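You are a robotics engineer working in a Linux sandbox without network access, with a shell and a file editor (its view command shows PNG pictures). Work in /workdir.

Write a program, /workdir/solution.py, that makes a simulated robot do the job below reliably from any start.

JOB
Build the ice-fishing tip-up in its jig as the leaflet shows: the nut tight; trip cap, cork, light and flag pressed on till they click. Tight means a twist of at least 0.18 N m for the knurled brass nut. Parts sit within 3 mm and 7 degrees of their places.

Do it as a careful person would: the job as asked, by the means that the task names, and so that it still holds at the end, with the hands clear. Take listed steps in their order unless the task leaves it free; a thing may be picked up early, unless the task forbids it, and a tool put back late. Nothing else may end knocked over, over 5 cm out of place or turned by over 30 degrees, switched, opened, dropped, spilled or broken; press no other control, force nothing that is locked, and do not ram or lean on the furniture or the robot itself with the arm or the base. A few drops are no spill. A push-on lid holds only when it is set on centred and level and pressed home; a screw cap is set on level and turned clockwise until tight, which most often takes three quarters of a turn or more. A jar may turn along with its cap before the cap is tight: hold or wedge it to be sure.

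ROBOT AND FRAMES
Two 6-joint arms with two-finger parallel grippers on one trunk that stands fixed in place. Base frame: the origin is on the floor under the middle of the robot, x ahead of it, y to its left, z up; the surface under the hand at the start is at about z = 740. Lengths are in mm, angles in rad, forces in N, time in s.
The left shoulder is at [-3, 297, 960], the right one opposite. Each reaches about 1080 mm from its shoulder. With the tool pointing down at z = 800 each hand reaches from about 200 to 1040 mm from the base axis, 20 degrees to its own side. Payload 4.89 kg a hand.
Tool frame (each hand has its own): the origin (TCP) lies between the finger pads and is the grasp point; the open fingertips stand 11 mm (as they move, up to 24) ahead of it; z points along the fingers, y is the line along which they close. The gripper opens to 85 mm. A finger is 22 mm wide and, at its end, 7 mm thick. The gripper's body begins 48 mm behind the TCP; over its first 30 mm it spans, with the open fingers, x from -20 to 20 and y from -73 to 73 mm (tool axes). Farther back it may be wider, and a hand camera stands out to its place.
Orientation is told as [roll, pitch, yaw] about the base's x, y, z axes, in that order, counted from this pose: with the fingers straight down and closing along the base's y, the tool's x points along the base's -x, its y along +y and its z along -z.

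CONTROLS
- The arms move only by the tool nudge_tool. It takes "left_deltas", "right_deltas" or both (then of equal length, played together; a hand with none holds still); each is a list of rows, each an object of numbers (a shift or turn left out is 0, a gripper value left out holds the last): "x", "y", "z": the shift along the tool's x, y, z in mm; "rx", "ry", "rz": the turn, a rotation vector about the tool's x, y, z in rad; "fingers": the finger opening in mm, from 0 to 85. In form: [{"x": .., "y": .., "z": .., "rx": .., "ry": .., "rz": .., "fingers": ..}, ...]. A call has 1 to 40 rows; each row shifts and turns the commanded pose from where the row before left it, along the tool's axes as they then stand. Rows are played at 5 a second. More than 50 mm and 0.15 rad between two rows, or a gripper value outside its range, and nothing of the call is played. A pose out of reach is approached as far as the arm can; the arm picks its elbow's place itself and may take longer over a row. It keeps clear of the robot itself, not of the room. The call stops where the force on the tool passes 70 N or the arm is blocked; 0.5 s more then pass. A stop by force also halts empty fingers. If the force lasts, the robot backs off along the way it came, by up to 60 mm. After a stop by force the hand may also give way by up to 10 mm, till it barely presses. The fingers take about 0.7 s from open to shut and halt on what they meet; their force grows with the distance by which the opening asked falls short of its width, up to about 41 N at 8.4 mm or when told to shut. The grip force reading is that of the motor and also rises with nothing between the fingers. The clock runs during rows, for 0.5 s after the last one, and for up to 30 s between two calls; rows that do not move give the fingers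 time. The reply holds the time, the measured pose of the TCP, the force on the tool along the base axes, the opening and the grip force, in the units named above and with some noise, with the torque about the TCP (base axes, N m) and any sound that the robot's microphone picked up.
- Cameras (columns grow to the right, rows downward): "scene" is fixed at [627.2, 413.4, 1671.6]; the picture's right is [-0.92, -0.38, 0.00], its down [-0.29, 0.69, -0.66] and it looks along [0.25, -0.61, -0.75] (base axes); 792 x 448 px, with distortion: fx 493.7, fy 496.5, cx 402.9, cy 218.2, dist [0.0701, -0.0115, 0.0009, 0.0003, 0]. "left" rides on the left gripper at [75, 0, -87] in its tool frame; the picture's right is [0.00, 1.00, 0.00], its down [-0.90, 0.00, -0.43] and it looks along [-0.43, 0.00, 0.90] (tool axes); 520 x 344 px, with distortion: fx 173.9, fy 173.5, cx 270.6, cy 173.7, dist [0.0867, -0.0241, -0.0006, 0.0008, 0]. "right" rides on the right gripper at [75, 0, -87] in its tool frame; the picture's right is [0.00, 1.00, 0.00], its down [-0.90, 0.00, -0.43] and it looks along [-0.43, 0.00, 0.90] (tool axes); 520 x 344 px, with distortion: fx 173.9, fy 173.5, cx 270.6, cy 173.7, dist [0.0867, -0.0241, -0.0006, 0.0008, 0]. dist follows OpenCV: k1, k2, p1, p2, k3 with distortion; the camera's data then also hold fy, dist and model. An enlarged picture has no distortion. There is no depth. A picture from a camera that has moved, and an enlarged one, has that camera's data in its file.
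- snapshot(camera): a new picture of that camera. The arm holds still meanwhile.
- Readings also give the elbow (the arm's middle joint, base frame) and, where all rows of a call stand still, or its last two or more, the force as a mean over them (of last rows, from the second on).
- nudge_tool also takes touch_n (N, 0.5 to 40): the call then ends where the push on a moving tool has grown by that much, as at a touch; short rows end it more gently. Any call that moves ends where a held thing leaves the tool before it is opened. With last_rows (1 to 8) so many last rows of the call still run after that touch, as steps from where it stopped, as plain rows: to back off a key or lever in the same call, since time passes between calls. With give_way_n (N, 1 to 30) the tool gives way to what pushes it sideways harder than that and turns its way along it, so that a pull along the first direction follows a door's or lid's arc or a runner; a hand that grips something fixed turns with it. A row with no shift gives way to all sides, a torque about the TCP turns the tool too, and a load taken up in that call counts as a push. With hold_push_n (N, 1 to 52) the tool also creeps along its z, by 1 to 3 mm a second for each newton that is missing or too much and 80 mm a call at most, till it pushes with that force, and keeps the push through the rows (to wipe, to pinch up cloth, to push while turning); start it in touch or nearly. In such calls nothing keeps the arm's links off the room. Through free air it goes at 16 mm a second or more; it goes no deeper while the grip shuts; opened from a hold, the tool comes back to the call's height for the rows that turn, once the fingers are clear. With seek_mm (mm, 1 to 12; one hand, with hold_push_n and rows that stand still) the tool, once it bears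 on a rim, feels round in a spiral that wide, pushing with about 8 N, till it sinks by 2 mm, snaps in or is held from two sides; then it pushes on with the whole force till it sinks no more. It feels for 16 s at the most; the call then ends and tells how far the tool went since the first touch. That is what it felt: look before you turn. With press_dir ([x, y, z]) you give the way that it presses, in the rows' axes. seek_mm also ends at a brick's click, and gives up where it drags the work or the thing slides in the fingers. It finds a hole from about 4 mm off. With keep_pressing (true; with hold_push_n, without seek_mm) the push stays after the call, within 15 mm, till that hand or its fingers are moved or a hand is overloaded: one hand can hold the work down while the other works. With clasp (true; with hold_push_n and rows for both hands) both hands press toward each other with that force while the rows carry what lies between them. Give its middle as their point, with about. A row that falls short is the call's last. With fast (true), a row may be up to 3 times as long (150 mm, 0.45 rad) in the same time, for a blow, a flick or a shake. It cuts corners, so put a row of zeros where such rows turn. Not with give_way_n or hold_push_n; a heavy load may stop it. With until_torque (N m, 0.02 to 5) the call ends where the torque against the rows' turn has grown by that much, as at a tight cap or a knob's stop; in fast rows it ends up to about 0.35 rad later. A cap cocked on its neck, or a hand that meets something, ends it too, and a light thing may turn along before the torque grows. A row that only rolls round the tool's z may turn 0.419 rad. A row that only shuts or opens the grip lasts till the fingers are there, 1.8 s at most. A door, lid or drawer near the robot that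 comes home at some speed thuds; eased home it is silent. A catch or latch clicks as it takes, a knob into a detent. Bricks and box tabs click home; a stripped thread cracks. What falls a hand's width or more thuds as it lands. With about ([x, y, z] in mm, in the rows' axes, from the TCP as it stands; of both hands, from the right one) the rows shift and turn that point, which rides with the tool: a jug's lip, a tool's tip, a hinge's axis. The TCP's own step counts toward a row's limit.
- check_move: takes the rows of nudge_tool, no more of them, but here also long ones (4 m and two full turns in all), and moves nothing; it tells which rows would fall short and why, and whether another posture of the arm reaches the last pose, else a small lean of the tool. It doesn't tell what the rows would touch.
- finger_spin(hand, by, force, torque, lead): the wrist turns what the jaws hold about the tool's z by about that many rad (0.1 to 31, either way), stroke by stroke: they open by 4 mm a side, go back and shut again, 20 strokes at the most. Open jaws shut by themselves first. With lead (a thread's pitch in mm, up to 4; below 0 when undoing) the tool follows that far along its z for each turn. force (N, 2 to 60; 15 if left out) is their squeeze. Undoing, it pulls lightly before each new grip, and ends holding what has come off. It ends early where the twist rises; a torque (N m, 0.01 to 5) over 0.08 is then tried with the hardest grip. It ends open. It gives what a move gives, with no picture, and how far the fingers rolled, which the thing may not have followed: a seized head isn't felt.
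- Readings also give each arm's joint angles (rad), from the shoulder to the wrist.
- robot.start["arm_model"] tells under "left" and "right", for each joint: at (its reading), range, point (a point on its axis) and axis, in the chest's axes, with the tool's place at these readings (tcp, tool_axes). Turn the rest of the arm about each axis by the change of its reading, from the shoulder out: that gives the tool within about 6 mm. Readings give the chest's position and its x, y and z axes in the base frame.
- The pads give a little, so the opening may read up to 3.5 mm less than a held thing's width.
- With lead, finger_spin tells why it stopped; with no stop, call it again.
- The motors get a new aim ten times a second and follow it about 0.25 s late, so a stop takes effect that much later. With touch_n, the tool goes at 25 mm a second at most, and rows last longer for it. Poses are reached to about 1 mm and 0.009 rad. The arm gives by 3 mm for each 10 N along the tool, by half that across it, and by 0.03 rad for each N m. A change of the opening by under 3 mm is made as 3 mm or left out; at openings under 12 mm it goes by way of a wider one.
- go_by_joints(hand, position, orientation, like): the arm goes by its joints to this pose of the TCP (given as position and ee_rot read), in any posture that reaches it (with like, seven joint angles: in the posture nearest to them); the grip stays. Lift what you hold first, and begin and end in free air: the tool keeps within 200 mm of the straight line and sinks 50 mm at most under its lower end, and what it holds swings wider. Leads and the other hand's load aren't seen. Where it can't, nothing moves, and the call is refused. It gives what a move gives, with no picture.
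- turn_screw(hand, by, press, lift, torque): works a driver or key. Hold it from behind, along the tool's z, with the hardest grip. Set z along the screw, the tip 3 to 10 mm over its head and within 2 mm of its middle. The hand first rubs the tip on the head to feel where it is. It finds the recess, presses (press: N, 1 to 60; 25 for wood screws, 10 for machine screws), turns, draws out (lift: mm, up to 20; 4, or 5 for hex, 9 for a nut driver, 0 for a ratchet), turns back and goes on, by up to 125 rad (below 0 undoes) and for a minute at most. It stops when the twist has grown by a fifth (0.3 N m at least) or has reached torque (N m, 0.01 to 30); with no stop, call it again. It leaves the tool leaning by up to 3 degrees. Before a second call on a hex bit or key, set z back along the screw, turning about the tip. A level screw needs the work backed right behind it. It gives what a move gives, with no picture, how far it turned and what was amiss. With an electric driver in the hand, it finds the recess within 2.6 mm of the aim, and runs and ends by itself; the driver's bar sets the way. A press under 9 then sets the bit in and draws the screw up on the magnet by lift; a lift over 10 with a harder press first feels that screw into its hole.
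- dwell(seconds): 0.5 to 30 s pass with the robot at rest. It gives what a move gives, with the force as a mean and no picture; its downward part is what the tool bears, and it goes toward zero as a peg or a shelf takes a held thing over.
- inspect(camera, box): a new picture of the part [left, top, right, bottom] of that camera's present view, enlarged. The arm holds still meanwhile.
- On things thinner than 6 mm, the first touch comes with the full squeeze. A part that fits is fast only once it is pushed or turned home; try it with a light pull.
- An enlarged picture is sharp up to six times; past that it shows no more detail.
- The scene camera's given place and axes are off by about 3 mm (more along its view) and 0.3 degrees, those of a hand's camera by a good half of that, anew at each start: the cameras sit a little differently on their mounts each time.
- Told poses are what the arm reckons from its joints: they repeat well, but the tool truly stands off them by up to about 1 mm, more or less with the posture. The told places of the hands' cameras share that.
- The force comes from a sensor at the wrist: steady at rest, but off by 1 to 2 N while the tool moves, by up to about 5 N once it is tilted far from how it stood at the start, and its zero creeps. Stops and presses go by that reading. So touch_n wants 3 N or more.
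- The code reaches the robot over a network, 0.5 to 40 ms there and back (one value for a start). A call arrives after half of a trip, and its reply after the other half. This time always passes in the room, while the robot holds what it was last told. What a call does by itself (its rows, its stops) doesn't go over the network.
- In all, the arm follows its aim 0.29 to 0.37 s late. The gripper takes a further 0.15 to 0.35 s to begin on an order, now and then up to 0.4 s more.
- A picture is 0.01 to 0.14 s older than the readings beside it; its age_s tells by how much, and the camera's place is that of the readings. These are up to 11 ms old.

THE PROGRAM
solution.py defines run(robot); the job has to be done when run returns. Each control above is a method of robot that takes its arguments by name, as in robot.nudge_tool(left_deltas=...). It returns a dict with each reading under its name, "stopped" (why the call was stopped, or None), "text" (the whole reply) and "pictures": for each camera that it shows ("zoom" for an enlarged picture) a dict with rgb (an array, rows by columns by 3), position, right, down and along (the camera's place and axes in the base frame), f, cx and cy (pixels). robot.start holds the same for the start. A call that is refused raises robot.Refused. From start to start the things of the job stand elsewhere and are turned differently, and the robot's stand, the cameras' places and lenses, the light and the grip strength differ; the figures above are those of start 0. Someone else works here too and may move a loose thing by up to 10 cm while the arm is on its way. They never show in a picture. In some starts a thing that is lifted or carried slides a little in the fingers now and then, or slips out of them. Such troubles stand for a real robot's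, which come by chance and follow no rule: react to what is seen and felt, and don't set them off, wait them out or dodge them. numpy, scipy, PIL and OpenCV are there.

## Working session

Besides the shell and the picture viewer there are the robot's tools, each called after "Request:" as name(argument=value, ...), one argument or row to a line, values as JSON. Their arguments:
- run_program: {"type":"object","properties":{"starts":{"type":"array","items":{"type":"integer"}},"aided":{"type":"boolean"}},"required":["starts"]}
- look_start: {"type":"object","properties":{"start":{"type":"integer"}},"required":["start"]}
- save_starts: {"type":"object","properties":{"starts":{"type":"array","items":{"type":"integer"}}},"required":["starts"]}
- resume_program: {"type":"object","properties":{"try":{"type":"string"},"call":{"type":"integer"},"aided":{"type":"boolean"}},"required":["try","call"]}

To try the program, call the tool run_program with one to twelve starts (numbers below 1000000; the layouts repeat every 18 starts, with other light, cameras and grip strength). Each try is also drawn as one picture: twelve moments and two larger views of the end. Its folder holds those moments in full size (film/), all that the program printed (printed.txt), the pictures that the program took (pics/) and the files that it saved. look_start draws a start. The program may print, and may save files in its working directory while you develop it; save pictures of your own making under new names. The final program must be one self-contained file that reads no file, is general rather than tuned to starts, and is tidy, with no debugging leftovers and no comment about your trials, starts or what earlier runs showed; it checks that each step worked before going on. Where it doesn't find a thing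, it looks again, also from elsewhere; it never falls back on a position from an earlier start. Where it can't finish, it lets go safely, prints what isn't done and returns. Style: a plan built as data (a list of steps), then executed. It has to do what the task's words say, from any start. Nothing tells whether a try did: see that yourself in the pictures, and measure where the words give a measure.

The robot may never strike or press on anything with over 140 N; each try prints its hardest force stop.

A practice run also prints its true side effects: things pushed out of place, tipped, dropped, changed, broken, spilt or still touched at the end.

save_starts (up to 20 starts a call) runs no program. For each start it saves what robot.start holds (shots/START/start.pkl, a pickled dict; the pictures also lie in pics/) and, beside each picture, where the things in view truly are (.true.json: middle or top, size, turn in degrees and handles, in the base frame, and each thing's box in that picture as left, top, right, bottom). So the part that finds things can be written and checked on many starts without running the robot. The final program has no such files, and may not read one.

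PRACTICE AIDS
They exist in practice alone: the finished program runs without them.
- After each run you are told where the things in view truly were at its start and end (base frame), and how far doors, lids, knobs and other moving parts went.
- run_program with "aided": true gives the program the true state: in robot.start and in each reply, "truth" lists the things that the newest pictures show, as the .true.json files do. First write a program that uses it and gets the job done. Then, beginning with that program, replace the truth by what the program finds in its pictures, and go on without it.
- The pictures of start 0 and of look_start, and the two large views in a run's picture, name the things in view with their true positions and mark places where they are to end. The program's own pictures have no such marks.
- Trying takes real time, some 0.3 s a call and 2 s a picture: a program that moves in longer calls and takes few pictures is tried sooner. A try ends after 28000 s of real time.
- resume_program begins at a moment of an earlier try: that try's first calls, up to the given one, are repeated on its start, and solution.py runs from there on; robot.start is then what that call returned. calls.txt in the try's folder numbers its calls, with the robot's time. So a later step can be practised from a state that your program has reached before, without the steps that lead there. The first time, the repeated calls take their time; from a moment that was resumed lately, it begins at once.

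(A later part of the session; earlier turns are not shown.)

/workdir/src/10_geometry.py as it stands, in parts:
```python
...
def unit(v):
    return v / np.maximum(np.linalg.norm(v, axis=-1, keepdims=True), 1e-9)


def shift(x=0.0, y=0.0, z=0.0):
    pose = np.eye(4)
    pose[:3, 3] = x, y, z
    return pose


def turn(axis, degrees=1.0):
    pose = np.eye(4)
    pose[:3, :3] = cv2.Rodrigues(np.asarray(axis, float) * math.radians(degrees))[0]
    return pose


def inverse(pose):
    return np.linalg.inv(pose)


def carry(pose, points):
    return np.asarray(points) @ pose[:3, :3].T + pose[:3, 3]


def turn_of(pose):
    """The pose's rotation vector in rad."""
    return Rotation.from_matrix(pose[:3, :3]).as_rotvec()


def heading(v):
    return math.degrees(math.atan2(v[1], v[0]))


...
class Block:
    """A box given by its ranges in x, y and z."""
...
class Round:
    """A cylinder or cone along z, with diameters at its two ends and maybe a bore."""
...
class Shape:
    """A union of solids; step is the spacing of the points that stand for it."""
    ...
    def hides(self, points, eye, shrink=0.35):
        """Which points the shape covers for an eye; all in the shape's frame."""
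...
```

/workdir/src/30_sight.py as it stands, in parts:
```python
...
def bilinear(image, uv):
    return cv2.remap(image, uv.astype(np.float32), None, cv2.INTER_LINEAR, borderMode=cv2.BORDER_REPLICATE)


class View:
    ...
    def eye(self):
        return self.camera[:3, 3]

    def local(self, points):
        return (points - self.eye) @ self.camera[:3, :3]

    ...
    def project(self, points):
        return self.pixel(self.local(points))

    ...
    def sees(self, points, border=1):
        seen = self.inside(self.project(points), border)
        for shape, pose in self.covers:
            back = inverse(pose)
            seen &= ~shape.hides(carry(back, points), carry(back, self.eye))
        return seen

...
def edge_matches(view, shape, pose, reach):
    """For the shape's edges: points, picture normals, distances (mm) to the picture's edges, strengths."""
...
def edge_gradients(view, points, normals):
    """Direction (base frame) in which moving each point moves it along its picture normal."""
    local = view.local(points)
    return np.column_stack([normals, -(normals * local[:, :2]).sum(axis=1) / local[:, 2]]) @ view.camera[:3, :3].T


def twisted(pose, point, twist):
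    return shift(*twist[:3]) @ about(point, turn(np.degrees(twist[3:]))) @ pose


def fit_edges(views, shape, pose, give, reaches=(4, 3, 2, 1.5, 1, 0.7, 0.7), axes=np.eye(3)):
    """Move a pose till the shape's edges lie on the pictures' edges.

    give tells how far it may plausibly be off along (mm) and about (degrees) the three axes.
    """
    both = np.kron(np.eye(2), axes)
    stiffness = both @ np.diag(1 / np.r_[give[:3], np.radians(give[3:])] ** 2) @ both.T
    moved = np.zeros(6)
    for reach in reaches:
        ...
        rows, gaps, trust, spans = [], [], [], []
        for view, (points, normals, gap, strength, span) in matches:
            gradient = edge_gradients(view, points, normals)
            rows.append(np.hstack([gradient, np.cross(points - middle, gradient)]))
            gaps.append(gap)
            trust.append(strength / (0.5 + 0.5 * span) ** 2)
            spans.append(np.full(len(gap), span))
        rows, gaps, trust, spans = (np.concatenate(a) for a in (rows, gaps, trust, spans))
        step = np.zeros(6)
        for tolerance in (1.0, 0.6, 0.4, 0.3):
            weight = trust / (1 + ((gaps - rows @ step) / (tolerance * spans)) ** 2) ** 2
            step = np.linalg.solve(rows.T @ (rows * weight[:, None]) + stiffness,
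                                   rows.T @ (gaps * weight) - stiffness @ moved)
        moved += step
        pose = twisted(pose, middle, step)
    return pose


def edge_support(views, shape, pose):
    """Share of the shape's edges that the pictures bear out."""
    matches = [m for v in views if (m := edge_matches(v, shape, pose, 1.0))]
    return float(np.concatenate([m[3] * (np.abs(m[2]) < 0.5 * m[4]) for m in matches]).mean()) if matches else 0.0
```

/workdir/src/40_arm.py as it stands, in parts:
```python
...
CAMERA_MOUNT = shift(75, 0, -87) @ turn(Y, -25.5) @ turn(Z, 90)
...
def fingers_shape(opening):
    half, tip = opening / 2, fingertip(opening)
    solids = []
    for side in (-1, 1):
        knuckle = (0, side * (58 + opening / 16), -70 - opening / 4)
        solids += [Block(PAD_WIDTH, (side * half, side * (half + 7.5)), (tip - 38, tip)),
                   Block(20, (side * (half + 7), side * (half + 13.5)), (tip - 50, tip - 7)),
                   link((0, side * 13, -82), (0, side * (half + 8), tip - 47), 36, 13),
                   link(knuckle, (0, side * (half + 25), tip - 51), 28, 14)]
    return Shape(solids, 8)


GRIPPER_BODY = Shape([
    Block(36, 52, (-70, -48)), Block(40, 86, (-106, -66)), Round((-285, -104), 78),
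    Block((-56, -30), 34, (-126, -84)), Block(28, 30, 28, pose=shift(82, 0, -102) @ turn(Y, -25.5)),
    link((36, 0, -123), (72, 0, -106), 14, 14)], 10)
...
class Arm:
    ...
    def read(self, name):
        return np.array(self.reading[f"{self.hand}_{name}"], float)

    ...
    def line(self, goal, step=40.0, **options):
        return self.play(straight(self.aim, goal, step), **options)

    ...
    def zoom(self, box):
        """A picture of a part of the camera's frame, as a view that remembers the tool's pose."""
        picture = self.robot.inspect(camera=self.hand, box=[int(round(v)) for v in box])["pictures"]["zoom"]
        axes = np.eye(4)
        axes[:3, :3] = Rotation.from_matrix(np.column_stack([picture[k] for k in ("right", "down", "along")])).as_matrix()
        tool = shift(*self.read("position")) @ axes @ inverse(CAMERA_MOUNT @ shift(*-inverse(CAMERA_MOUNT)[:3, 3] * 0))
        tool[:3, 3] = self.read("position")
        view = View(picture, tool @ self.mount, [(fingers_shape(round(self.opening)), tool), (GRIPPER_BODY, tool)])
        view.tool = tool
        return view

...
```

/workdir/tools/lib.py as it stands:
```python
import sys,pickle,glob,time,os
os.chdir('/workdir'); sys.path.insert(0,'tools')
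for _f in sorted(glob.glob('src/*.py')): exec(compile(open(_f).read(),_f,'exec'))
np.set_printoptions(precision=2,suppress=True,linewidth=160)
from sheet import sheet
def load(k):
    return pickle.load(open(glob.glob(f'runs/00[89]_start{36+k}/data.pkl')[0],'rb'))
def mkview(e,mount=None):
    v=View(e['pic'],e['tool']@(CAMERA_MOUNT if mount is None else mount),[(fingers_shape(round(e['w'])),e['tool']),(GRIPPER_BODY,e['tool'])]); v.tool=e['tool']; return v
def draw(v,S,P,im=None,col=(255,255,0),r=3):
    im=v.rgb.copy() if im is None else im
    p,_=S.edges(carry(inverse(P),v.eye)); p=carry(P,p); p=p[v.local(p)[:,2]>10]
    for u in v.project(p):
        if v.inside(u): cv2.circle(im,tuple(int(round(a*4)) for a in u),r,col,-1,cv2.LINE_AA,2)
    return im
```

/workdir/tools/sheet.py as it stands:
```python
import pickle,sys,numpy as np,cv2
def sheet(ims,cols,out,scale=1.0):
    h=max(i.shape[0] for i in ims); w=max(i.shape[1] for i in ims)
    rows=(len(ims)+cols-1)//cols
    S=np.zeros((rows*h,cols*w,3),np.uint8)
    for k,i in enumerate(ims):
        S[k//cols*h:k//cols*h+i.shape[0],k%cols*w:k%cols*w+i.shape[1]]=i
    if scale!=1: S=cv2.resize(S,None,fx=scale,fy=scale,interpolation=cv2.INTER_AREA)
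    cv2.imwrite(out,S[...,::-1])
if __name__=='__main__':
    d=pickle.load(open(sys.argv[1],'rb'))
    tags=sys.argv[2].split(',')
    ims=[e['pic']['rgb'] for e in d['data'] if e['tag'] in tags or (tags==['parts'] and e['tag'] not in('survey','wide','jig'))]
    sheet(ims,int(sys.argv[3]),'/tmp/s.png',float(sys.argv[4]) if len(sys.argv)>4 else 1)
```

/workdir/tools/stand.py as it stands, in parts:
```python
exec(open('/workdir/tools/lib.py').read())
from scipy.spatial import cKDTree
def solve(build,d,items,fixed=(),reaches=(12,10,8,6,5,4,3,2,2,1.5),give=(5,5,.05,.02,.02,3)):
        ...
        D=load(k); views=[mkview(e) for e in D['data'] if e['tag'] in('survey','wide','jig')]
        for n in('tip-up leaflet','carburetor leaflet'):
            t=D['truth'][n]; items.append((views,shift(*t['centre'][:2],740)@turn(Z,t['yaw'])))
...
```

View /tmp/s.png

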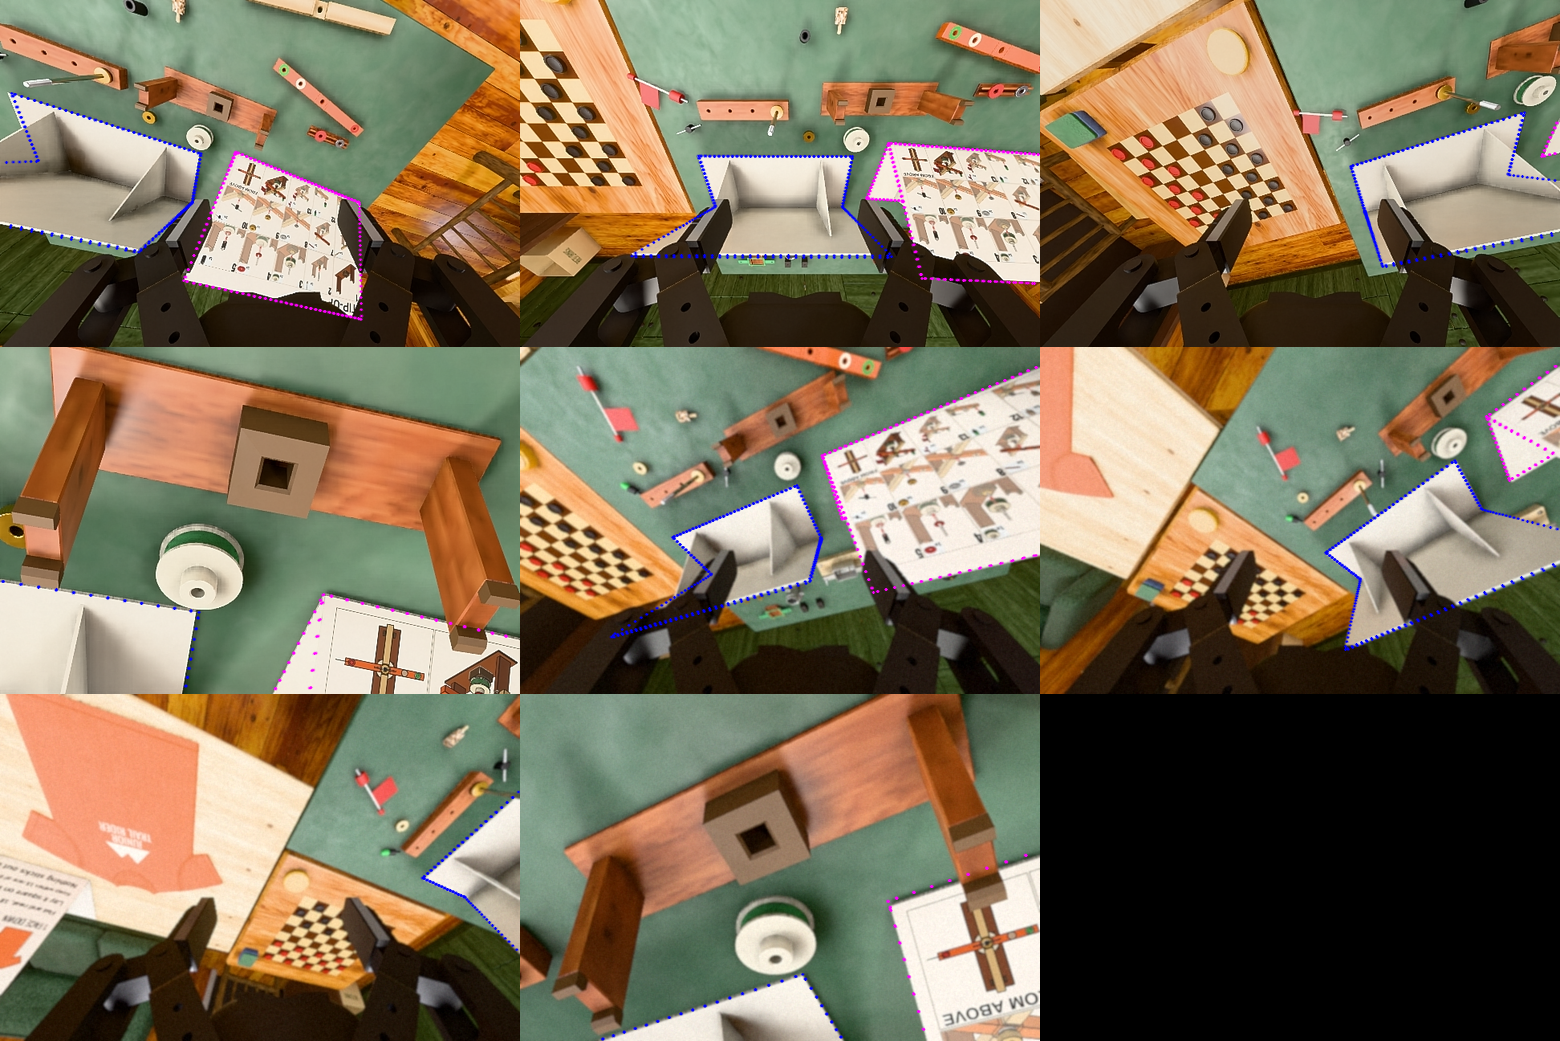

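```bash
cd /workdir && cat > src/20_parts.py <<'E'
# ---------------------------------------------------------------------------
# The kit. A part's frame has its origin under the part and z up, as it is built in.
# ---------------------------------------------------------------------------

TABLE = 740.0
UPRIGHT, UPSIDE_DOWN, ON_SIDE = np.eye(4), turn(X, 180), turn(Y, 90)


@dataclass(frozen=True, eq=False)
class Rest:
    """A way of lying about: how the thing is tipped, after how many degrees it looks the same, and its support."""
    tipped: np.ndarray
    period: float = 360.0
    lift: float = 0.0


@dataclass(frozen=True, eq=False)
class Grip:
    """Where the pads meet a part. The frame's y is the closing line and its x runs along the part."""
    frame: np.ndarray
    width: float
    builds: bool = True


@dataclass(frozen=True, eq=False)
class Thing:
    """Rests are in order of likelihood. It looks the same when turned about z by a multiple of period."""
    name: str
    shape: Shape
    rests: tuple
    grips: tuple = ()
    period: float = 360.0
    reversible: bool = False

    def laid(self, rest):
        """Its pose in that rest, over the origin of a table's frame."""
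        middle = carry(rest.tipped, self.shape.middle)
        return shift(-middle[0], -middle[1], rest.lift - carry(rest.tipped, self.shape.hull)[:, 2].min()) @ rest.tipped


def grips_round(z, diameter, step=15, builds=True):
    return tuple(Grip(shift(z=z) @ turn(Z, a) @ turn(Y, -90), diameter, builds) for a in range(0, 180, step))


def grip_ends(length):
    return (Grip(shift(z=length / 2) @ turn(X, 90), length, builds=False),)


def ring(x, z, diameter, colour=None, bore=0.0):
    return Round((z - 0.05, z + 0.05), diameter, colour, bore, shift(x))


def stick(length, bridge, colour):
    """A stick along x with a half lap; bridge is the height range that is left in the middle."""
    return [Block((11.3, length / 2), 22, (0, 19.6), colour), Block((-11.3, -length / 2), 22, (0, 19.6), colour),
            Block(22.6, 22, bridge, colour), ring(0, bridge[1], 8.6)]


def stick_grips(places):
    return (tuple(Grip(shift(x, 0, 10), 22.0, builds=abs(x) < 40) for x in places)
            + tuple(Grip(shift(x, 0, 10) @ turn(X, 90), 20.0, builds=False) for x in (-30, 30)))


def jig_solids():
    solids = [Block(70, 250, (0, 4.3), "wood"), Block(48, 48, (4.3, 28.2), "umber"), Block(16, 16, (28.15, 28.25))]
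    for end in (-1, 1):
        solids.append(Block(40, (end * 98, end * 112), (4.3, 109.6), "wood"))
        solids += [Block((side * 11.5, side * 20), (end * 98, end * 112), (109.6, 120), "umber") for side in (-1, 1)]
    return solids


STICK_RESTS = (Rest(UPRIGHT), Rest(turn(X, 90)), Rest(turn(X, -90)), Rest(UPSIDE_DOWN))
WASHER_RESTS = (Rest(UPRIGHT, 0, lift=14), Rest(UPRIGHT, 0))
PEG_HOLES = {"green": -105.0, "white": -62.0, "red": 105.0}

JIG = Thing("jig", Shape(jig_solids(), 7), (Rest(UPRIGHT, 180),))
HOLDER = Thing("shaft holder", Shape([Block(200, 40, (0, 23.5), "wood")], 7), (Rest(UPRIGHT, 180),))
RACK = Thing("washer rack", Shape([Block(106, 24, (0, 3.5), "wood"), Block(106, (3, 7), (3.5, 14), "wood"),
                                   Block(106, (-7, -3), (3.5, 14), "wood")], 5), (Rest(UPRIGHT, 180),))
STAND = Thing("leaflet stand", Shape([
    Block(420, 192, (0, 1.5), "white"), Block(420, 3, (0, 305), "white", shift(y=-94.5) @ turn(X, -29.1))], 22),
    (Rest(UPRIGHT),))
STAND_RIBS = Shape([Block((x - 6, x + 6), (-20, 96 - z / 2), (z, z + 45)) for x in (-147, 147) for z in range(0, 180, 45)], 15)

SHAFT = Thing("spool shaft", Shape([
    Block(15, 15, (0, 24), "brass"), Round((24, 28.7), 28, "brass"), Round((28.7, 127), 8, "steel"),
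    Round((127, 157.5), 8, "steel"), Round((157.5, 158.5), (8, 6), "steel")], 3.5),
    (Rest(UPRIGHT, 0, lift=5), Rest(turn(Y, 94))), grips_round(140, 8) + grips_round(100, 8) + grips_round(55, 8), 90)
SPOOL = Thing("line spool", Shape([
    Round((0, 2.6), 58, "white"), Round((2.6, 19.3), 51.4), Round((19.3, 22), 58, "white"),
    Round((22, 35.7), 24, "white", 9)], 4),
    (Rest(UPRIGHT, 0), Rest(UPSIDE_DOWN, 0), Rest(ON_SIDE)), grips_round(29, 24) + grips_round(13, 58) + grip_ends(36), 0)
RED_WASHER = Thing("red drag washer", Shape([Round((0, 3.8), 28, "red", 9)], 2.5),
                   WASHER_RESTS, grips_round(2, 28), 0, reversible=True)
TUBE = Thing("black guide tube", Shape([Round((0, 35.7), 18, "black", 9)], 2.5),
             (Rest(UPRIGHT, 0), Rest(ON_SIDE, 180)), grips_round(26, 18) + grips_round(18, 18) + grip_ends(36), 0,
             reversible=True)
PALE_STICK = Thing("pale cross stick", Shape(stick(270, (0, 9.6), "pale"), 5),
                   STICK_RESTS, stick_grips((-26, 26, -70, 70)), 180)
ORANGE_STICK = Thing("orange flag stick", Shape(
    stick(250, (10, 19.6), "wood") + [ring(x, 19.65, 20, colour, 6.3) for colour, x in PEG_HOLES.items()], 5),
    STICK_RESTS, stick_grips((-28, 28, -70, 70)))
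STEEL_WASHER = Thing("steel top washer", Shape([Round((0, 3.8), 22, "steel", 9)], 2.5),
                     WASHER_RESTS, grips_round(2, 22), 0, reversible=True)
NUT = Thing("knurled brass nut", Shape([Round((0, 3.5), 18, "brass"), Round((3.5, 13.7), 27.7, "brass", 8)], 2.5),
            (Rest(UPRIGHT, 0), Rest(UPSIDE_DOWN, 0), Rest(ON_SIDE)), grips_round(9, 28), 0)
CAP = Thing("black trip cap", Shape([
    Round((0, 17.7), 16, "black"), Round((-34, 34), 3.2, "steel", pose=shift(z=14.4) @ ON_SIDE)], 2.5),
    (Rest(UPRIGHT, 180), Rest(UPSIDE_DOWN, 180), Rest(turn(X, 90))),
    (Grip(shift(z=10) @ turn(Y, -90), 16.0), Grip(shift(z=9) @ turn(X, 90), 18.0, builds=False)), 180)
CORK = Thing("hook cork", Shape([Round((0, 14.2), 5.8, "pale"), Round((14.2, 35.8), (18.2, 20.5), "pale")], 2.5),
             (Rest(turn(Y, 86)), Rest(UPSIDE_DOWN, 0)), grips_round(26, 19.5) + grip_ends(36), 0)
LIGHT = Thing("green strike light", Shape([
    Round((0, 13.8), 5.7, "black"), Round((13.8, 32), 17.7, "black"), Round((32, 44), 16, "green"),
    Round((44, 49), (16, 8), "green")], 2.5), (Rest(turn(Y, 91)),), grips_round(25, 18) + grip_ends(49), 0)
FLAG = Thing("red signal flag", Shape([
    Round((0, 13.5), 5.7, "steel"), Round((13.5, 35.3), 20.6, "red"), Round((35.3, 113), 4.2, "white"),
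    Round((113, 127.5), 12, "red"), Block((2, 50), 1, (65, 105), "red")], 3),
    (Rest(turn(Y, 92) @ turn(Z, 80)), Rest(turn(Y, 92) @ turn(Z, -80))),
    grips_round(25, 21, step=10) + grips_round(120, 12, step=10, builds=False))
E
cat >> src/30_sight.py <<'E'


def fit_mount(views, shape, pose, mount):
    """Fit a standing thing's pose together with the camera's place on the tool; views need several wrist turns."""
    stiffness = np.diag(1 / np.r_[10, 10, 0.3, np.radians([0.05, 0.05, 3]), 2, 2, 2, np.radians([0.25] * 3)] ** 2)
    moved = np.zeros(12)
    for reach in (5, 4, 3, 3, 2, 2, 1.5, 1.5, 1, 1, 0.7, 0.7):
        middle = carry(pose, shape.middle)
        rows, gaps, trust = [], [], []
        for view in views:
            view.camera = view.tool @ mount
            if match := edge_matches(view, shape, pose, reach):
                points, normals, gap, strength, _ = match
                gradient = edge_gradients(view, points, normals)
                own = -gradient @ view.camera[:3, :3]
                rows.append(np.hstack([gradient, np.cross(points - middle, gradient), own, np.cross(view.local(points), own)]))
                gaps.append(gap)
                trust.append(strength)
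        rows, gaps, trust = (np.concatenate(a) for a in (rows, gaps, trust))
        step = robust_step(rows, gaps, trust, reach, stiffness, moved)
        moved += step
        pose, mount = twisted(pose, middle, step), mount @ shift(*step[6:9]) @ turn(np.degrees(step[9:]))
    return pose, mount
E
python - <<'E'
import re
p='/workdir/src/30_sight.py'; s=open(p).read()
old=s[s.index("        step = np.zeros(6)\n        for tolerance"):s.index("        moved += step\n        pose = twisted(pose, middle, step)\n    return pose\n")]
s=s.replace(old,"        step = robust_step(rows, gaps, trust, spans, stiffness, moved)\n")
s=s.replace("turn(np.degrees(twist[3:]))","turn(np.degrees(twist[3:6]))")
s=s.replace("def fit_edges(",'''def robust_step(rows, gaps, trust, reach, stiffness, moved):
    """Least squares that lets go of stray matches and keeps near the first guess."""
    step = np.zeros(len(moved))
    for tolerance in (1.0, 0.6, 0.4, 0.3):
        weight = trust / (1 + ((gaps - rows @ step) / (tolerance * reach)) ** 2) ** 2
        step = np.linalg.solve(rows.T @ (rows * weight[:, None]) + stiffness, rows.T @ (gaps * weight) - stiffness @ moved)
    return step


def fit_edges(''')
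open(p,'w').write(s)
E
cat > tools/mkref.py <<'E'
exec(open('/workdir/tools/lib.py').read())
PARTS=[SHAFT,SPOOL,RED_WASHER,TUBE,PALE_STICK,ORANGE_STICK,STEEL_WASHER,NUT,CAP,CORK,LIGHT,FLAG]
ref={}
for k in range(18):
    D=load(k); T=D['truth']
    jv=[mkview(e) for e in D['data'] if e['tag']=='jig']
    J,M=fit_mount(jv,JIG.shape,D['jig'],CAMERA_MOUNT)
    dM=inverse(CAMERA_MOUNT)@M
    views=[mkview(e,M) for e in D['data']]
    R={'jig':J}
    print(k,'jig',(J-D['jig'])[:3,3],'%.2f'%(heading(J[:3,0])-heading(D['jig'][:3,0])),'mount',dM[:3,3],np.degrees(turn_of(dM)))
    R['shaft holder']=fit_edges(views,HOLDER.shape,J@shift(20,-300)@turn(Z,90),np.array([5,5,.1,.05,.05,2]))
    R['washer rack']=fit_edges(views,RACK.shape,J@shift(-20,272)@turn(Z,90),np.array([5,5,.1,.05,.05,2]))
    for n in('tip-up leaflet','carburetor leaflet'):
        if n in T: R[n]=fit_edges(views,STAND.shape,shift(*T[n]['centre'][:2],740)@turn(Z,T[n]['yaw']),np.array([5,5,.1,.05,.05,2]),(6,4,3,2))
    out=[]
    for p in PARTS:
        t=T[p.name]; c=np.array(t['centre']); vs=[v for v in views if v.sees(c[None])[0] and np.linalg.norm(v.eye-c)<520 and v.focal>200]
        best=None
        lie=t['tilt']>45
        for rest in (p.rests if lie else p.rests[:1]):
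            if lie and abs(rest.tipped[2,2])>.5: continue
            for yaw in (range(0,360,15) if lie else [t['yaw']]):
                P=turn(Z,yaw)@rest.tipped; P=shift(*(c-carry(P,p.shape.middle)))@P
                if lie:
                    P=fit_edges(vs[-1:] if 0 else vs[-3:],p.shape,P,np.array([2,2,1,3,3,10]),(6,4,3))
                s=edge_support(vs,p.shape,P)
                if best is None or s>best[0]: best=(s,P)
        P=fit_edges(vs,p.shape,best[1],np.array([2,2,2,4,4,4]) if lie else np.array([2,2,1,.3,.3,2]),(3,2,2,1.5,1,.7,.7))
        R[p.name]=P; e=carry(P,p.shape.middle)-c
        out.append('%s %.2f %s'%(p.name.split()[-1][:5],edge_support(vs,p.shape,P),np.round(e,1)))
    print('   ',' | '.join(out))
    ref[k]=dict(poses=R,mount=M)
pickle.dump(ref,open('exp/ref.pkl','wb'))
E
time python tools/mkref.py > /tmp/ref.txt; grep jig /tmp/ref.txt; grep -v jig /tmp/ref.txt | head -4
```

```text
0 jig [ 0.24 -0.24  0.03] -0.02 mount [0.   0.88 2.06] [-0.23  0.07  0.01]
1 jig [-0.51  0.34 -0.  ] -0.02 mount [1.23 1.1  0.64] [ 0.05  0.14 -0.03]
    shaft 0.77 [ 1.5 -0.3 -0.4] | spool 0.84 [ 0.  -0.   0.3] | washe 0.88 [ 0.8  0.  -0.8] | tube 0.93 [0.4 0.1 0.4] | stick 0.90 [ 1.1 -0.5 -0.7] | stick 0.89 [ 0.6 -0.3 -0.4] | washe 0.88 [ 0.5  0.1 -0.7] | nut 0.83 [-0.  -0.2 -0.2] | cap 0.88 [ 0.8 -0.2 -0.8] | cork 0.81 [ 1.1 -0.2  0.4] | light 0.78 [ 0.2 -0.7 -0.3] | flag 0.87 [ 0.6 -1.4 -0.1]
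    shaft 0.71 [ 0.5 -0.  -0.3] | spool 0.73 [-1.4 -0.3  1. ] | washe 0.85 [-0.4  0.1 -0.4] | tube 0.82 [-0.4  0.5  1. ] | stick 0.82 [-0.3 -0.4  0. ] | stick 0.85 [-0.2 -0.1 -0.1] | washe 0.85 [-0.6  0.2 -0.5] | nut 0.81 [-0.3  0.7 -0.5] | cap 0.72 [-0.4  0.4 -0. ] | cork 0.66 [0.2 0.  0.4] | light 0.72 [-1.   0.5 -0.1] | flag 0.87 [-0.5 -0.3 -0.5]Traceback (most recent call last):
  File "/workdir/tools/mkref.py", line 7, in <module>
    J,M=fit_mount(jv,JIG.shape,D['jig'],CAMERA_MOUNT)
        ~~~~~~~~~^^^^^^^^^^^^^^^^^^^^^^^^^^^^^^^^^^^^
  File "src/30_sight.py", line 143, in fit_mount
    rows, gaps, trust = (np.concatenate(a) for a in (rows, gaps, trust))
    ^^^^^^^^^^^^^^^^^
  File "src/30_sight.py", line 143, in <genexpr>
    rows, gaps, trust = (np.concatenate(a) for a in (rows, gaps, trust))
                         ~~~~~~~~~~~~~~^^^
ValueError: need at least one array to concatenate

real	0m10.010s
user	0m10.107s
sys	0m0.096s
```

```bash
cd /workdir && cat runs/008_start38/printed.txt; python - <<'E'
exec(open('/workdir/tools/lib.py').read())
for k in range(18):
    D=load(k); print(k,D['jig'][:3,3],heading(D['jig'][:3,0]),D['truth']['spool shaft']['centre'],D['truth']['spool shaft']['yaw'],sum(e['tag']=='jig' for e in D['data']))
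E
```

```text
[-0.438 -0.041  1.691  1.65   1.571 -0.438] [-0.438 -0.04   0.     1.691  1.649  1.571 -0.438] 0.0
0 [ 890. -235.  740.] 0.0 [910.0, -460.0, 824.0] -90.0 10
1 [ 890. -235.  740.] 0.0 [910.0, -460.0, 824.0] -90.0 10
2 [ 890. -235.  740.] 0.0 [910.0, -460.0, 824.0] -90.0 10
3 [ 890. -235.  740.] 0.0 [910.0, -460.0, 824.0] -90.0 10
4 [ 890. -285.  740.] 0.0 [910.0, -510.0, 824.0] -90.0 10
5 [ 890. -235.  740.] 0.0 [910.0, -460.0, 824.0] -90.0 10
6 [ 890. -235.  740.] 0.0 [910.0, -460.0, 824.0] -90.0 10
7 [ 795.76 -173.04  740.  ] 45.0 [969.0, -318.0, 824.0] -45.0 10
8 [ 890. -235.  740.] 0.0 [910.0, -460.0, 824.0] -90.0 10
9 [ 890. -235.  740.] 0.0 [910.0, -460.0, 824.0] -90.0 10
10 [ 890. -235.  740.] 0.0 [910.0, -460.0, 824.0] -90.0 10
11 [ 890. -335.  740.] 0.0 [910.0, -560.0, 824.0] -90.0 10
12 [ 890. -235.  740.] 0.0 [910.0, -460.0, 824.0] -90.0 10
13 [ 890. -235.  740.] 0.0 [910.0, -460.0, 824.0] -90.0 10
14 [ 890. -335.  740.] 0.0 [910.0, -560.0, 824.0] -90.0 10
15 [ 890. -235.  740.] 0.0 [910.0, -460.0, 824.0] -90.0 10
16 [ 890. -285.  740.] 0.0 [910.0, -510.0, 824.0] -90.0 10
17 [ 890. -285.  740.] 0.0 [910.0, -510.0, 824.0] -90.0 10
```

```bash
cd /workdir && python - <<'E'
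p='src/40_arm.py'; s=open(p).read()
s=s.replace("    solids = []\n    for side in (-1, 1):\n        knuckle","    solids = [Block(36, 52, (-70, -48)), Block(40, 86, (-106, -66))]\n    for side in (-1, 1):\n        knuckle")
s=s.replace("    Block(36, 52, (-70, -48)), Block(40, 86, (-106, -66)), Round((-285, -104), 78),\n    Block((-56, -30)","    Round((-285, -104), 78), Block((-56, -30)")
s=s.replace(", (GRIPPER_BODY, tool)])","])")
open(p,'w').write(s)
p='tools/lib.py'; s=open(p).read()
s=s.replace(",(GRIPPER_BODY,e['tool'])]","]")
open(p,'w').write(s)
E
time python tools/mkref.py > /tmp/ref.txt; grep jig /tmp/ref.txt; grep -v jig /tmp/ref.txt | awk -F'|' '{print $10 $11 $12}'
```

```text
0 jig [ 0.24 -0.24  0.03] -0.02 mount [0.   0.88 2.06] [-0.23  0.07  0.01]
1 jig [-0.51  0.34 -0.  ] -0.02 mount [1.23 1.1  0.64] [ 0.05  0.14 -0.03]
2 jig [-0.07  0.52  0.01] -0.09 mount [-0.71 -1.45 -2.6 ] [-0.03 -0.11 -0.13]
3 jig [-0.95  0.68  0.07] 0.17 mount [ 2.27 -1.51  0.86] [ 0.07  0.1  -0.03]
4 jig [0.02 0.03 0.03] 0.12 mount [ 0.84 -0.51  0.31] [-0.13  0.1   0.02]
5 jig [-0.43 -0.08 -0.04] 0.16 mount [ 1.73 -0.91 -0.21] [ 0.01 -0.02 -0.05]
6 jig [ 0.35 -0.36  0.11] 0.06 mount [-1.25  1.18 -2.9 ] [-0.05  0.11  0.05]
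7 jig [-0.54 -0.06  0.13] 0.06 mount [-2.46 -1.18  0.87] [-0.08 -0.22 -0.07]
8 jig [-0.3  -0.5   0.01] 0.03 mount [ 0.2   0.25 -1.93] [-0.18 -0.03  0.03]
9 jig [ 1.21 -0.13  0.41] -0.01 mount [-0.35  1.51 -0.11] [0.25 0.01 0.01]
10 jig [ 0.04 -0.44  0.01] 0.08 mount [-0.95 -0.84 -1.07] [-0.2   0.12  0.11]
11 jig [-0.36 -0.32  0.1 ] 0.08 mount [-0.34  0.85 -0.18] [-0.01  0.08  0.09]
12 jig [0.46 0.31 0.13] -0.01 mount [ 0.25 -0.1  -0.11] [-0.03  0.04 -0.05]
13 jig [-0.27 -0.25  0.03] 0.04 mount [-0.2   0.86 -0.4 ] [-0.17 -0.14 -0.14]
14 jig [-0.42  0.84 -0.15] 0.22 mount [-0.73 -0.79  2.39] [-0.03 -0.21 -0.19]
15 jig [ 0.29 -1.29 -0.04] -0.21 mount [ 1.92 -1.39 -1.73] [-0.01 -0.14 -0.1 ]
16 jig [-0.03  0.01  0.01] -0.01 mount [-3.22 -0.55  0.33] [-0.18 -0.01  0.06]
17 jig [-0.42 -0.23 -0.01] -0.38 mount [-1.65 -0.42 -5.05] [ 0.02 -0.11  0.03]
 cork 0.81 [ 1.1 -0.2  0.4]  light 0.78 [ 0.2 -0.7 -0.3]  flag 0.87 [ 0.6 -1.4 -0.1]
 cork 0.66 [0.2 0.  0.4]  light 0.72 [-1.   0.5 -0.1]  flag 0.87 [-0.5 -0.3 -0.5]
 cork 0.86 [0.1 0.8 0.5]  light 0.69 [ 1.   0.8 -0.7]  flag 0.90 [-0.7  1.2  0.9]
 cork 0.88 [-1.   0.2  0.2]  light 0.79 [ 0.3  1.2 -1.4]  flag 0.93 [-1.5  1.3  1.6]
 cork 0.75 [ 0.4 -0.3  0.9]  light 0.73 [-0.2  0.5 -0.5]  flag 0.92 [0.5 0.1 1.4]
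 cork 0.79 [-0.8 -0.1  0.9]  light 0.75 [-0.6 -0.  -0.3]  flag 0.88 [-0.1 -0.3  1.2]
 cork 0.76 [ 0.4 -0.8  0.4]  light 0.84 [ 0.5 -0.7 -0.9]  flag 0.94 [-0.1 -0.5  0.2]
 cork 0.69 [0.1 0.7 0.2]  light 0.65 [ 1.6  0.5 -1.8]  flag 0.89 [0.4 1.2 0.7]
 cork 0.85 [-0.1 -0.1  1. ]  light 0.80 [ 0.1 -0.8 -0.6]  flag 0.84 [ 0.1  0.1 -0.1]
 cork 0.84 [1.4 0.2 0.2]  light 0.76 [ 0.8 -0.3  0.3]  flag 0.91 [-0.  -1.2  3.2]
 cork 0.60 [-0.2 -0.9  0.3]  light 0.77 [ 0.3  0.2 -0.1]  flag 0.86 [0.1 0.2 0.2]
 cork 0.81 [-0.6 -0.3  0.4]  light 0.77 [-0.7 -0.9  0.3]  flag 0.90 [-1.1  0.5  1.8]
 cork 0.73 [1.2 0.3 0. ]  light 0.61 [ 0.3  0.1 -0.2]  flag 0.77 [0.5 1.1 2. ]
 cork 0.78 [-0.2 -0.2  0.4]  light 0.75 [ 0.2 -0.3 -0.6]  flag 0.90 [-1.3 -0.4  0.1]
 cork 0.81 [-0.4  1.   0.3]  light 0.64 [ 0.2  0.9 -1.3]  flag 0.91 [-0.3  0.   0.1]
 cork 0.82 [-0.6 -1.1  1.2]  light 0.70 [ 0.4 -1.7 -0.7]  flag 0.91 [-0.8 -2.4  0.7]
 cork 0.78 [-0.  -0.5 -1.2]  light 0.77 [ 0.8  0.  -0.6]  flag 0.85 [ 0.8 -0.5  0.6]
 cork 0.65 [-0.8 -0.5  0.2]  light 0.66 [ 0.7 -0.2 -1.4]  flag 0.79 [-0.1 -0.2  2.5]
real	1m21.789s
user	1m21.841s
sys	0m0.108s
```

```bash
cd /workdir && cat >> tools/lib.py <<'E'
ALL={t.name:t for t in [JIG,HOLDER,RACK,SHAFT,SPOOL,RED_WASHER,TUBE,PALE_STICK,ORANGE_STICK,STEEL_WASHER,NUT,CAP,CORK,LIGHT,FLAG]}
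ALL['tip-up leaflet']=ALL['carburetor leaflet']=STAND
REF=pickle.load(open('exp/ref.pkl','rb'))
E
cat > tools/colours.py <<'E'
exec(open('/workdir/tools/lib.py').read())
import collections
def feat(rgb):
    l=np.log(rgb.astype(np.float32)+12)
    return np.stack([l.mean(-1),l[...,0]-l[...,1],l[...,1]-l[...,2]],-1)
S=collections.defaultdict(list); mats=[]
for k in range(18):
    D=load(k); R=REF[k]['poses']
    for e in D['data']:
        v=mkview(e,REF[k]['mount']); f=feat(cv2.GaussianBlur(v.rgb,(0,0),.7))
        g=(f[...,1]<-.1)&(f[...,1]>-.6)&(f[...,2]>.05)&(f[...,2]<.45)&(f[...,0]>4)
        if g.mean()<.05: continue
        m=np.median(f[g],axis=0); m[0]=np.percentile(f[g][:,0],70); mats.append(np.r_[k,m])
        f=f-m
        S['mat'].append(f[g][::300])
        for n,P in R.items():
            sh=ALL[n].shape; p,nr,o=sh.skin; p=carry(P,p); nr=nr@P[:3,:3].T
            ok=((unit(v.eye-p)*nr).sum(1)>.35)&v.sees(p)&(v.local(p)[:,2]>30)
            if not ok.any(): continue
            p,o=p[ok],o[ok]; ok=np.ones(len(p),bool)
            for n2,Q in R.items(): ok&=~ALL[n2].shape.hides(carry(inverse(Q),p),carry(inverse(Q),v.eye))
            p,o=p[ok],o[ok]
            if not len(p): continue
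            c=bilinear(f,v.project(p)[None])[0]
            for i,s in enumerate(sh.solids):
                if s.colour and (o==i).any(): S[s.colour+' '+n.split()[-1]+(n.split()[0][0])].append(c[o==i][::3])
S={k:np.vstack(v) for k,v in S.items()}
pickle.dump(S,open('/tmp/S.pkl','wb'))
mats=np.array(mats); print(mats[:,1:].mean(0),mats[:,1:].std(0),mats[:,1:].min(0),mats[:,1:].max(0))
ims=[]
for k in sorted(S):
    a=S[k]; im=np.zeros((200,400,3),np.uint8)
    for j,(x,y) in enumerate([(1,0),(1,2)]):
        u=(a[:,x]+1)*66; w=100-a[:,y]*55 if y==0 else 150-a[:,y]*66
        H=np.histogram2d(w,u,bins=200,range=[[0,200],[0,200]])[0]; H=cv2.GaussianBlur(H,(0,0),1)
        im[:,j*200:j*200+200]=(255*(H/H.max())**.35)[...,None]
        cv2.line(im,(j*200+66,0),(j*200+66,199),(0,90,0)); cv2.line(im,(j*200,100 if y==0 else 150),(j*200+199,100 if y==0 else 150),(0,90,0)); cv2.line(im,(j*200,0),(j*200,199),(255,0,0))
    cv2.putText(im,k,(3,14),0,.5,(255,255,0)); ims.append(im)
sheet(ims,4,'/tmp/s.png')
E
time python tools/colours.py
```

```text
[ 4.93 -0.19  0.18] [0.12 0.03 0.03] [ 4.54 -0.28  0.11] [ 5.31 -0.11  0.29]
real	0m25.449s
user	0m24.943s
sys	0m0.895s
```

View /tmp/s.png

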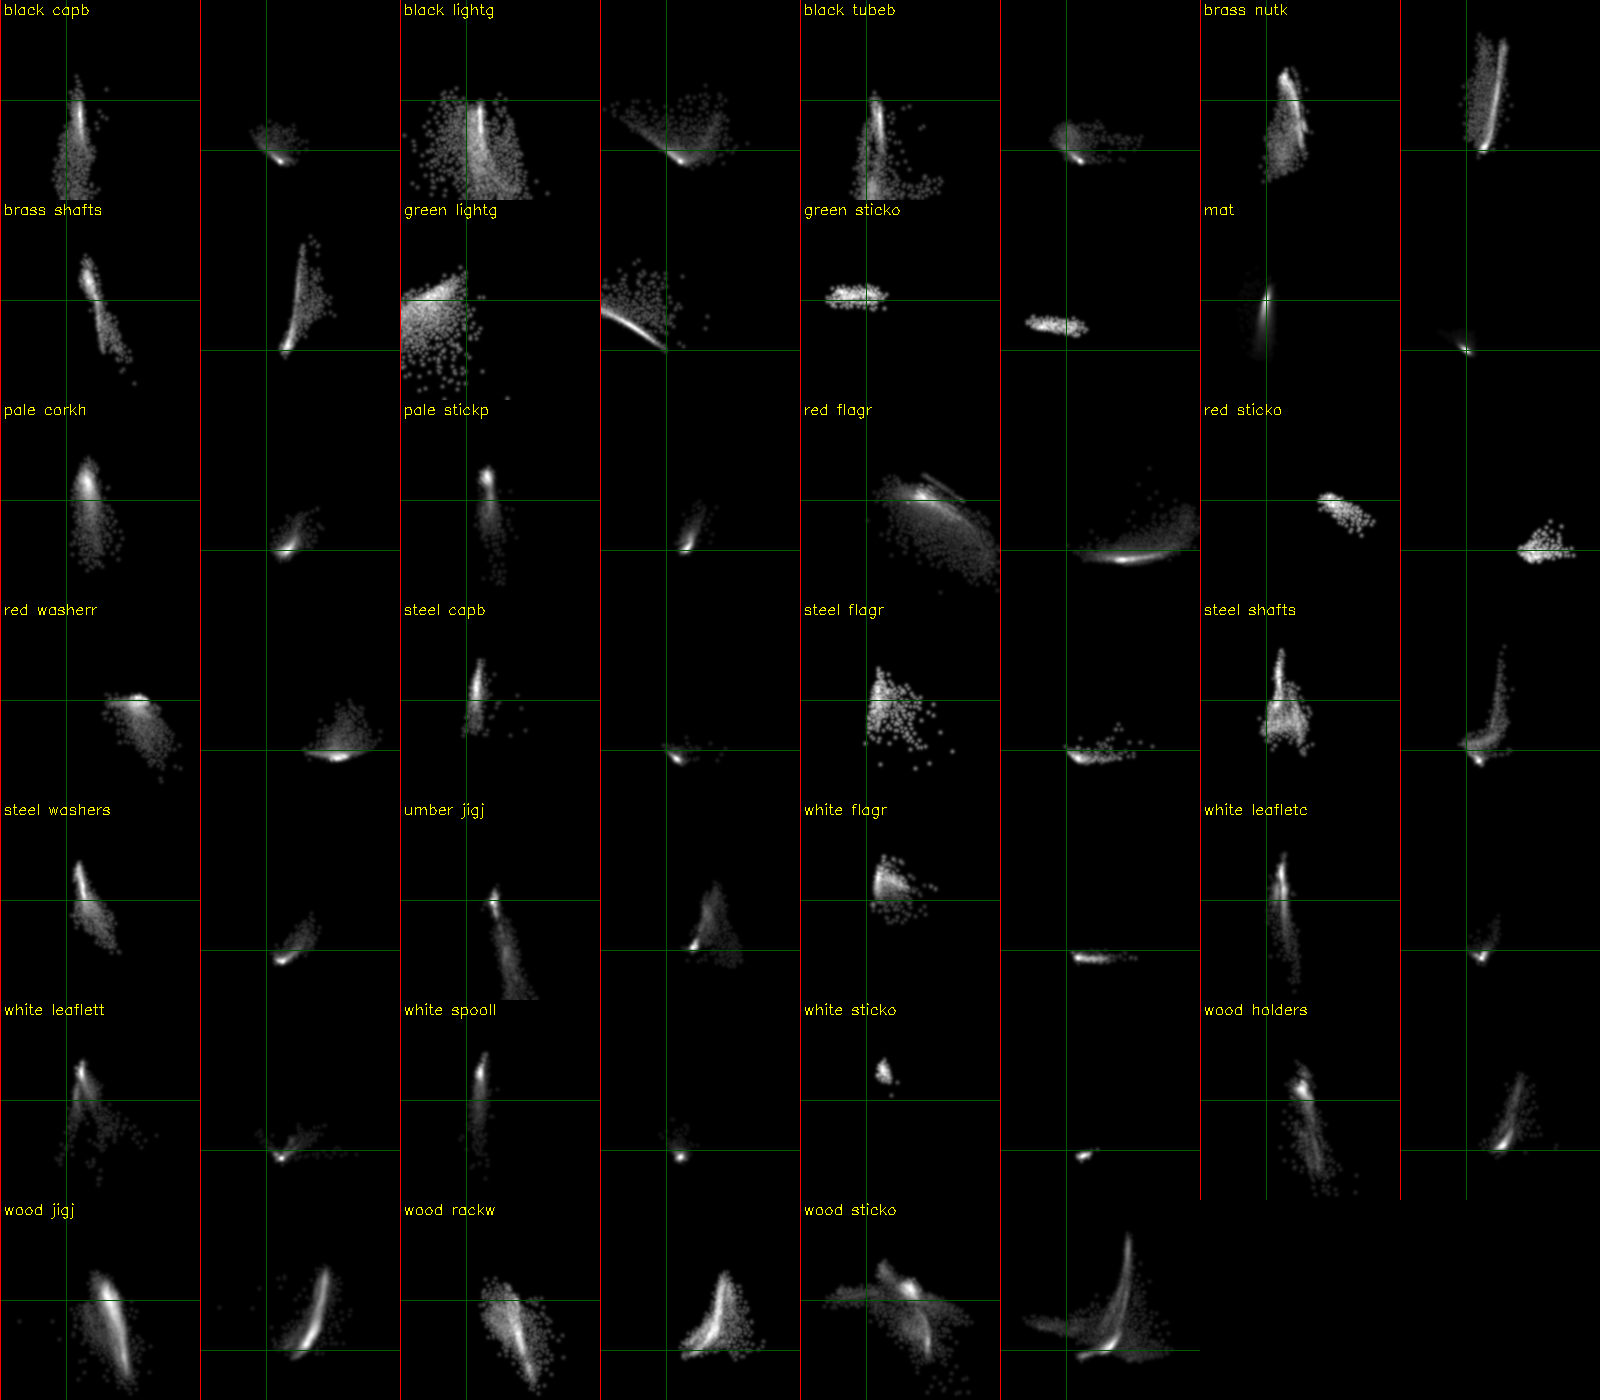

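```bash
cd /workdir && python - <<'E'
import pickle,numpy as np
np.set_printoptions(precision=2,suppress=True,linewidth=160)
S=pickle.load(open('/tmp/S.pkl','rb'))
from scipy.cluster.vq import kmeans2
for k in sorted(S):
    a=S[k]*np.array([.4,1,1]); 
    n=4 if len(a)>300 else 2
    c,l=kmeans2(a,n,minit='++',seed=1)
    o=np.argsort(-c[:,0])
    print('%-16s'%k,' '.join('%s%3d%%'%(np.median(S[k][l==i],0),100*(l==i).mean()) for i in o))
E
```

```text
black capb       [-0.31  0.56  0.12]  0% [-0.33  0.21 -0.17] 58% [-0.88  0.18 -0.09] 24% [-1.74  0.11  0.1 ] 16%
black lightg     [-0.52  0.2  -0.14] 51% [-0.78 -0.18  0.21]  9% [-1.24  0.23 -0.06] 27% [-1.46  0.63  0.19] 11%
black tubeb      [-0.39  0.2  -0.15] 49% [-1.49  0.09 -0.01] 24% [-1.66  0.58  0.17]  3% [-1.86  0.05  0.22] 22%
brass nutk       [0.31 0.3  0.08] 32% [-0.08  0.38  0.51] 23% [-0.35  0.46  0.86] 26% [-0.66  0.52  1.35] 17%
brass shafts     [0.37 0.34 0.07] 44% [0.14 0.42 0.34] 22% [-0.35  0.54  0.78] 22% [-0.64  0.53  1.16] 10%
green lightg     [ 0.09 -0.34  0.26] 28% [-0.09 -0.59  0.42] 40% [-0.41 -0.92  0.6 ] 25% [-0.72 -0.24  0.73]  5%
green sticko     [ 0.09 -0.38  0.36] 27% [0.09 0.11 0.34] 23% [ 0.09 -0.05  0.36] 22% [ 0.07 -0.22  0.38] 26%
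mat              [ 0.03  0.02 -0.02] 31% [-0.05 -0.01  0.  ] 40% [-0.2  -0.03  0.02] 22% [-0.43 -0.05  0.06]  5%
pale corkh       [ 0.34  0.3  -0.02] 48% [0.2  0.38 0.04] 29% [-0.12  0.35  0.07] 15% [-0.63  0.44  0.24]  5%
pale stickp      [0.43 0.31 0.01] 44% [0.36 0.35 0.07] 33% [-0.05  0.36  0.17] 17% [-0.41  0.41  0.31]  4%
red flagr        [ 0.05  0.81 -0.14] 39% [-0.01  0.98 -0.13] 35% [-0.28  1.27 -0.08] 18% [-0.84  1.68  0.21]  5%
red sticko       [-0.02  0.96 -0.04] 38% [-0.1   1.11 -0.06] 32% [-0.26  1.37 -0.02] 16% [-0.28  1.12  0.15] 11%
red washerr      [-0.05  1.1  -0.1 ] 61% [-0.11  0.94 -0.04] 18% [-0.32  1.24 -0.01] 13% [-0.7   1.21  0.27]  6%
steel capb       [ 0.34  0.18 -0.15] 36% [ 0.12  0.16 -0.12] 50% [-0.15  0.48  0.02]  0% [-0.19  0.13 -0.07] 12%
steel flagr      [ 0.09  0.2  -0.13] 48% [-0.06  0.45 -0.13] 17% [-0.26  0.16 -0.08] 25% [-0.49  0.73 -0.06]  8%
steel shafts     [ 0.27  0.19 -0.15] 37% [-0.36  0.42  0.25] 22% [-0.39  0.14  0.07] 31% [-0.47  0.49  0.79]  8%
steel washers    [ 0.42  0.22 -0.17] 32% [ 0.09  0.27 -0.16] 38% [-0.16  0.38 -0.06] 20% [-0.48  0.55  0.14]  8%
umber jigj       [-0.04  0.43  0.05] 66% [-0.77  0.58  0.34] 11% [-1.13  0.65  0.59] 18% [-1.89  0.83  0.13]  3%
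white flagr      [ 0.42  0.3  -0.13] 24% [ 0.33  0.42 -0.13] 21% [ 0.34  0.19 -0.11] 41% [ 0.25  0.54 -0.13] 12%
white leafletc   [ 0.47  0.24 -0.12] 43% [ 0.17  0.26 -0.08] 39% [-0.13  0.27 -0.06] 14% [-0.64  0.33  0.04]  3%
white leaflett   [ 0.48  0.24 -0.12] 69% [ 0.17  0.35 -0.03] 15% [ 0.03  0.16 -0.07] 12% [-0.51  0.59  0.15]  2%
white spooll     [ 0.5   0.22 -0.12] 65% [ 0.37  0.22 -0.08] 23% [ 0.03  0.2  -0.04]  8% [-0.4   0.17  0.04]  2%
white sticko     [ 0.58  0.24 -0.1 ] 33% [ 0.52  0.29 -0.08] 34% [ 0.46  0.23 -0.09] 15% [ 0.42  0.34 -0.06] 16%
wood holders     [0.2  0.55 0.06] 64% [0.03 0.63 0.18] 20% [-0.65  0.65  0.39]  7% [-1.07  0.77  0.82]  7%
wood jigj        [0.05 0.61 0.11] 35% [-0.19  0.72  0.29] 35% [-0.55  0.81  0.62] 15% [-0.99  0.87  0.97] 14%
wood rackw       [-0.22  0.54  0.13] 20% [-0.38  0.73  0.3 ] 35% [-0.65  0.81  0.57] 24% [-0.9   0.86  0.87] 19%
wood sticko      [0.21 0.61 0.03] 43% [0.09 0.73 0.12] 31% [-0.53  0.83  0.7 ] 14% [-0.77  0.93  1.42]  9%
```

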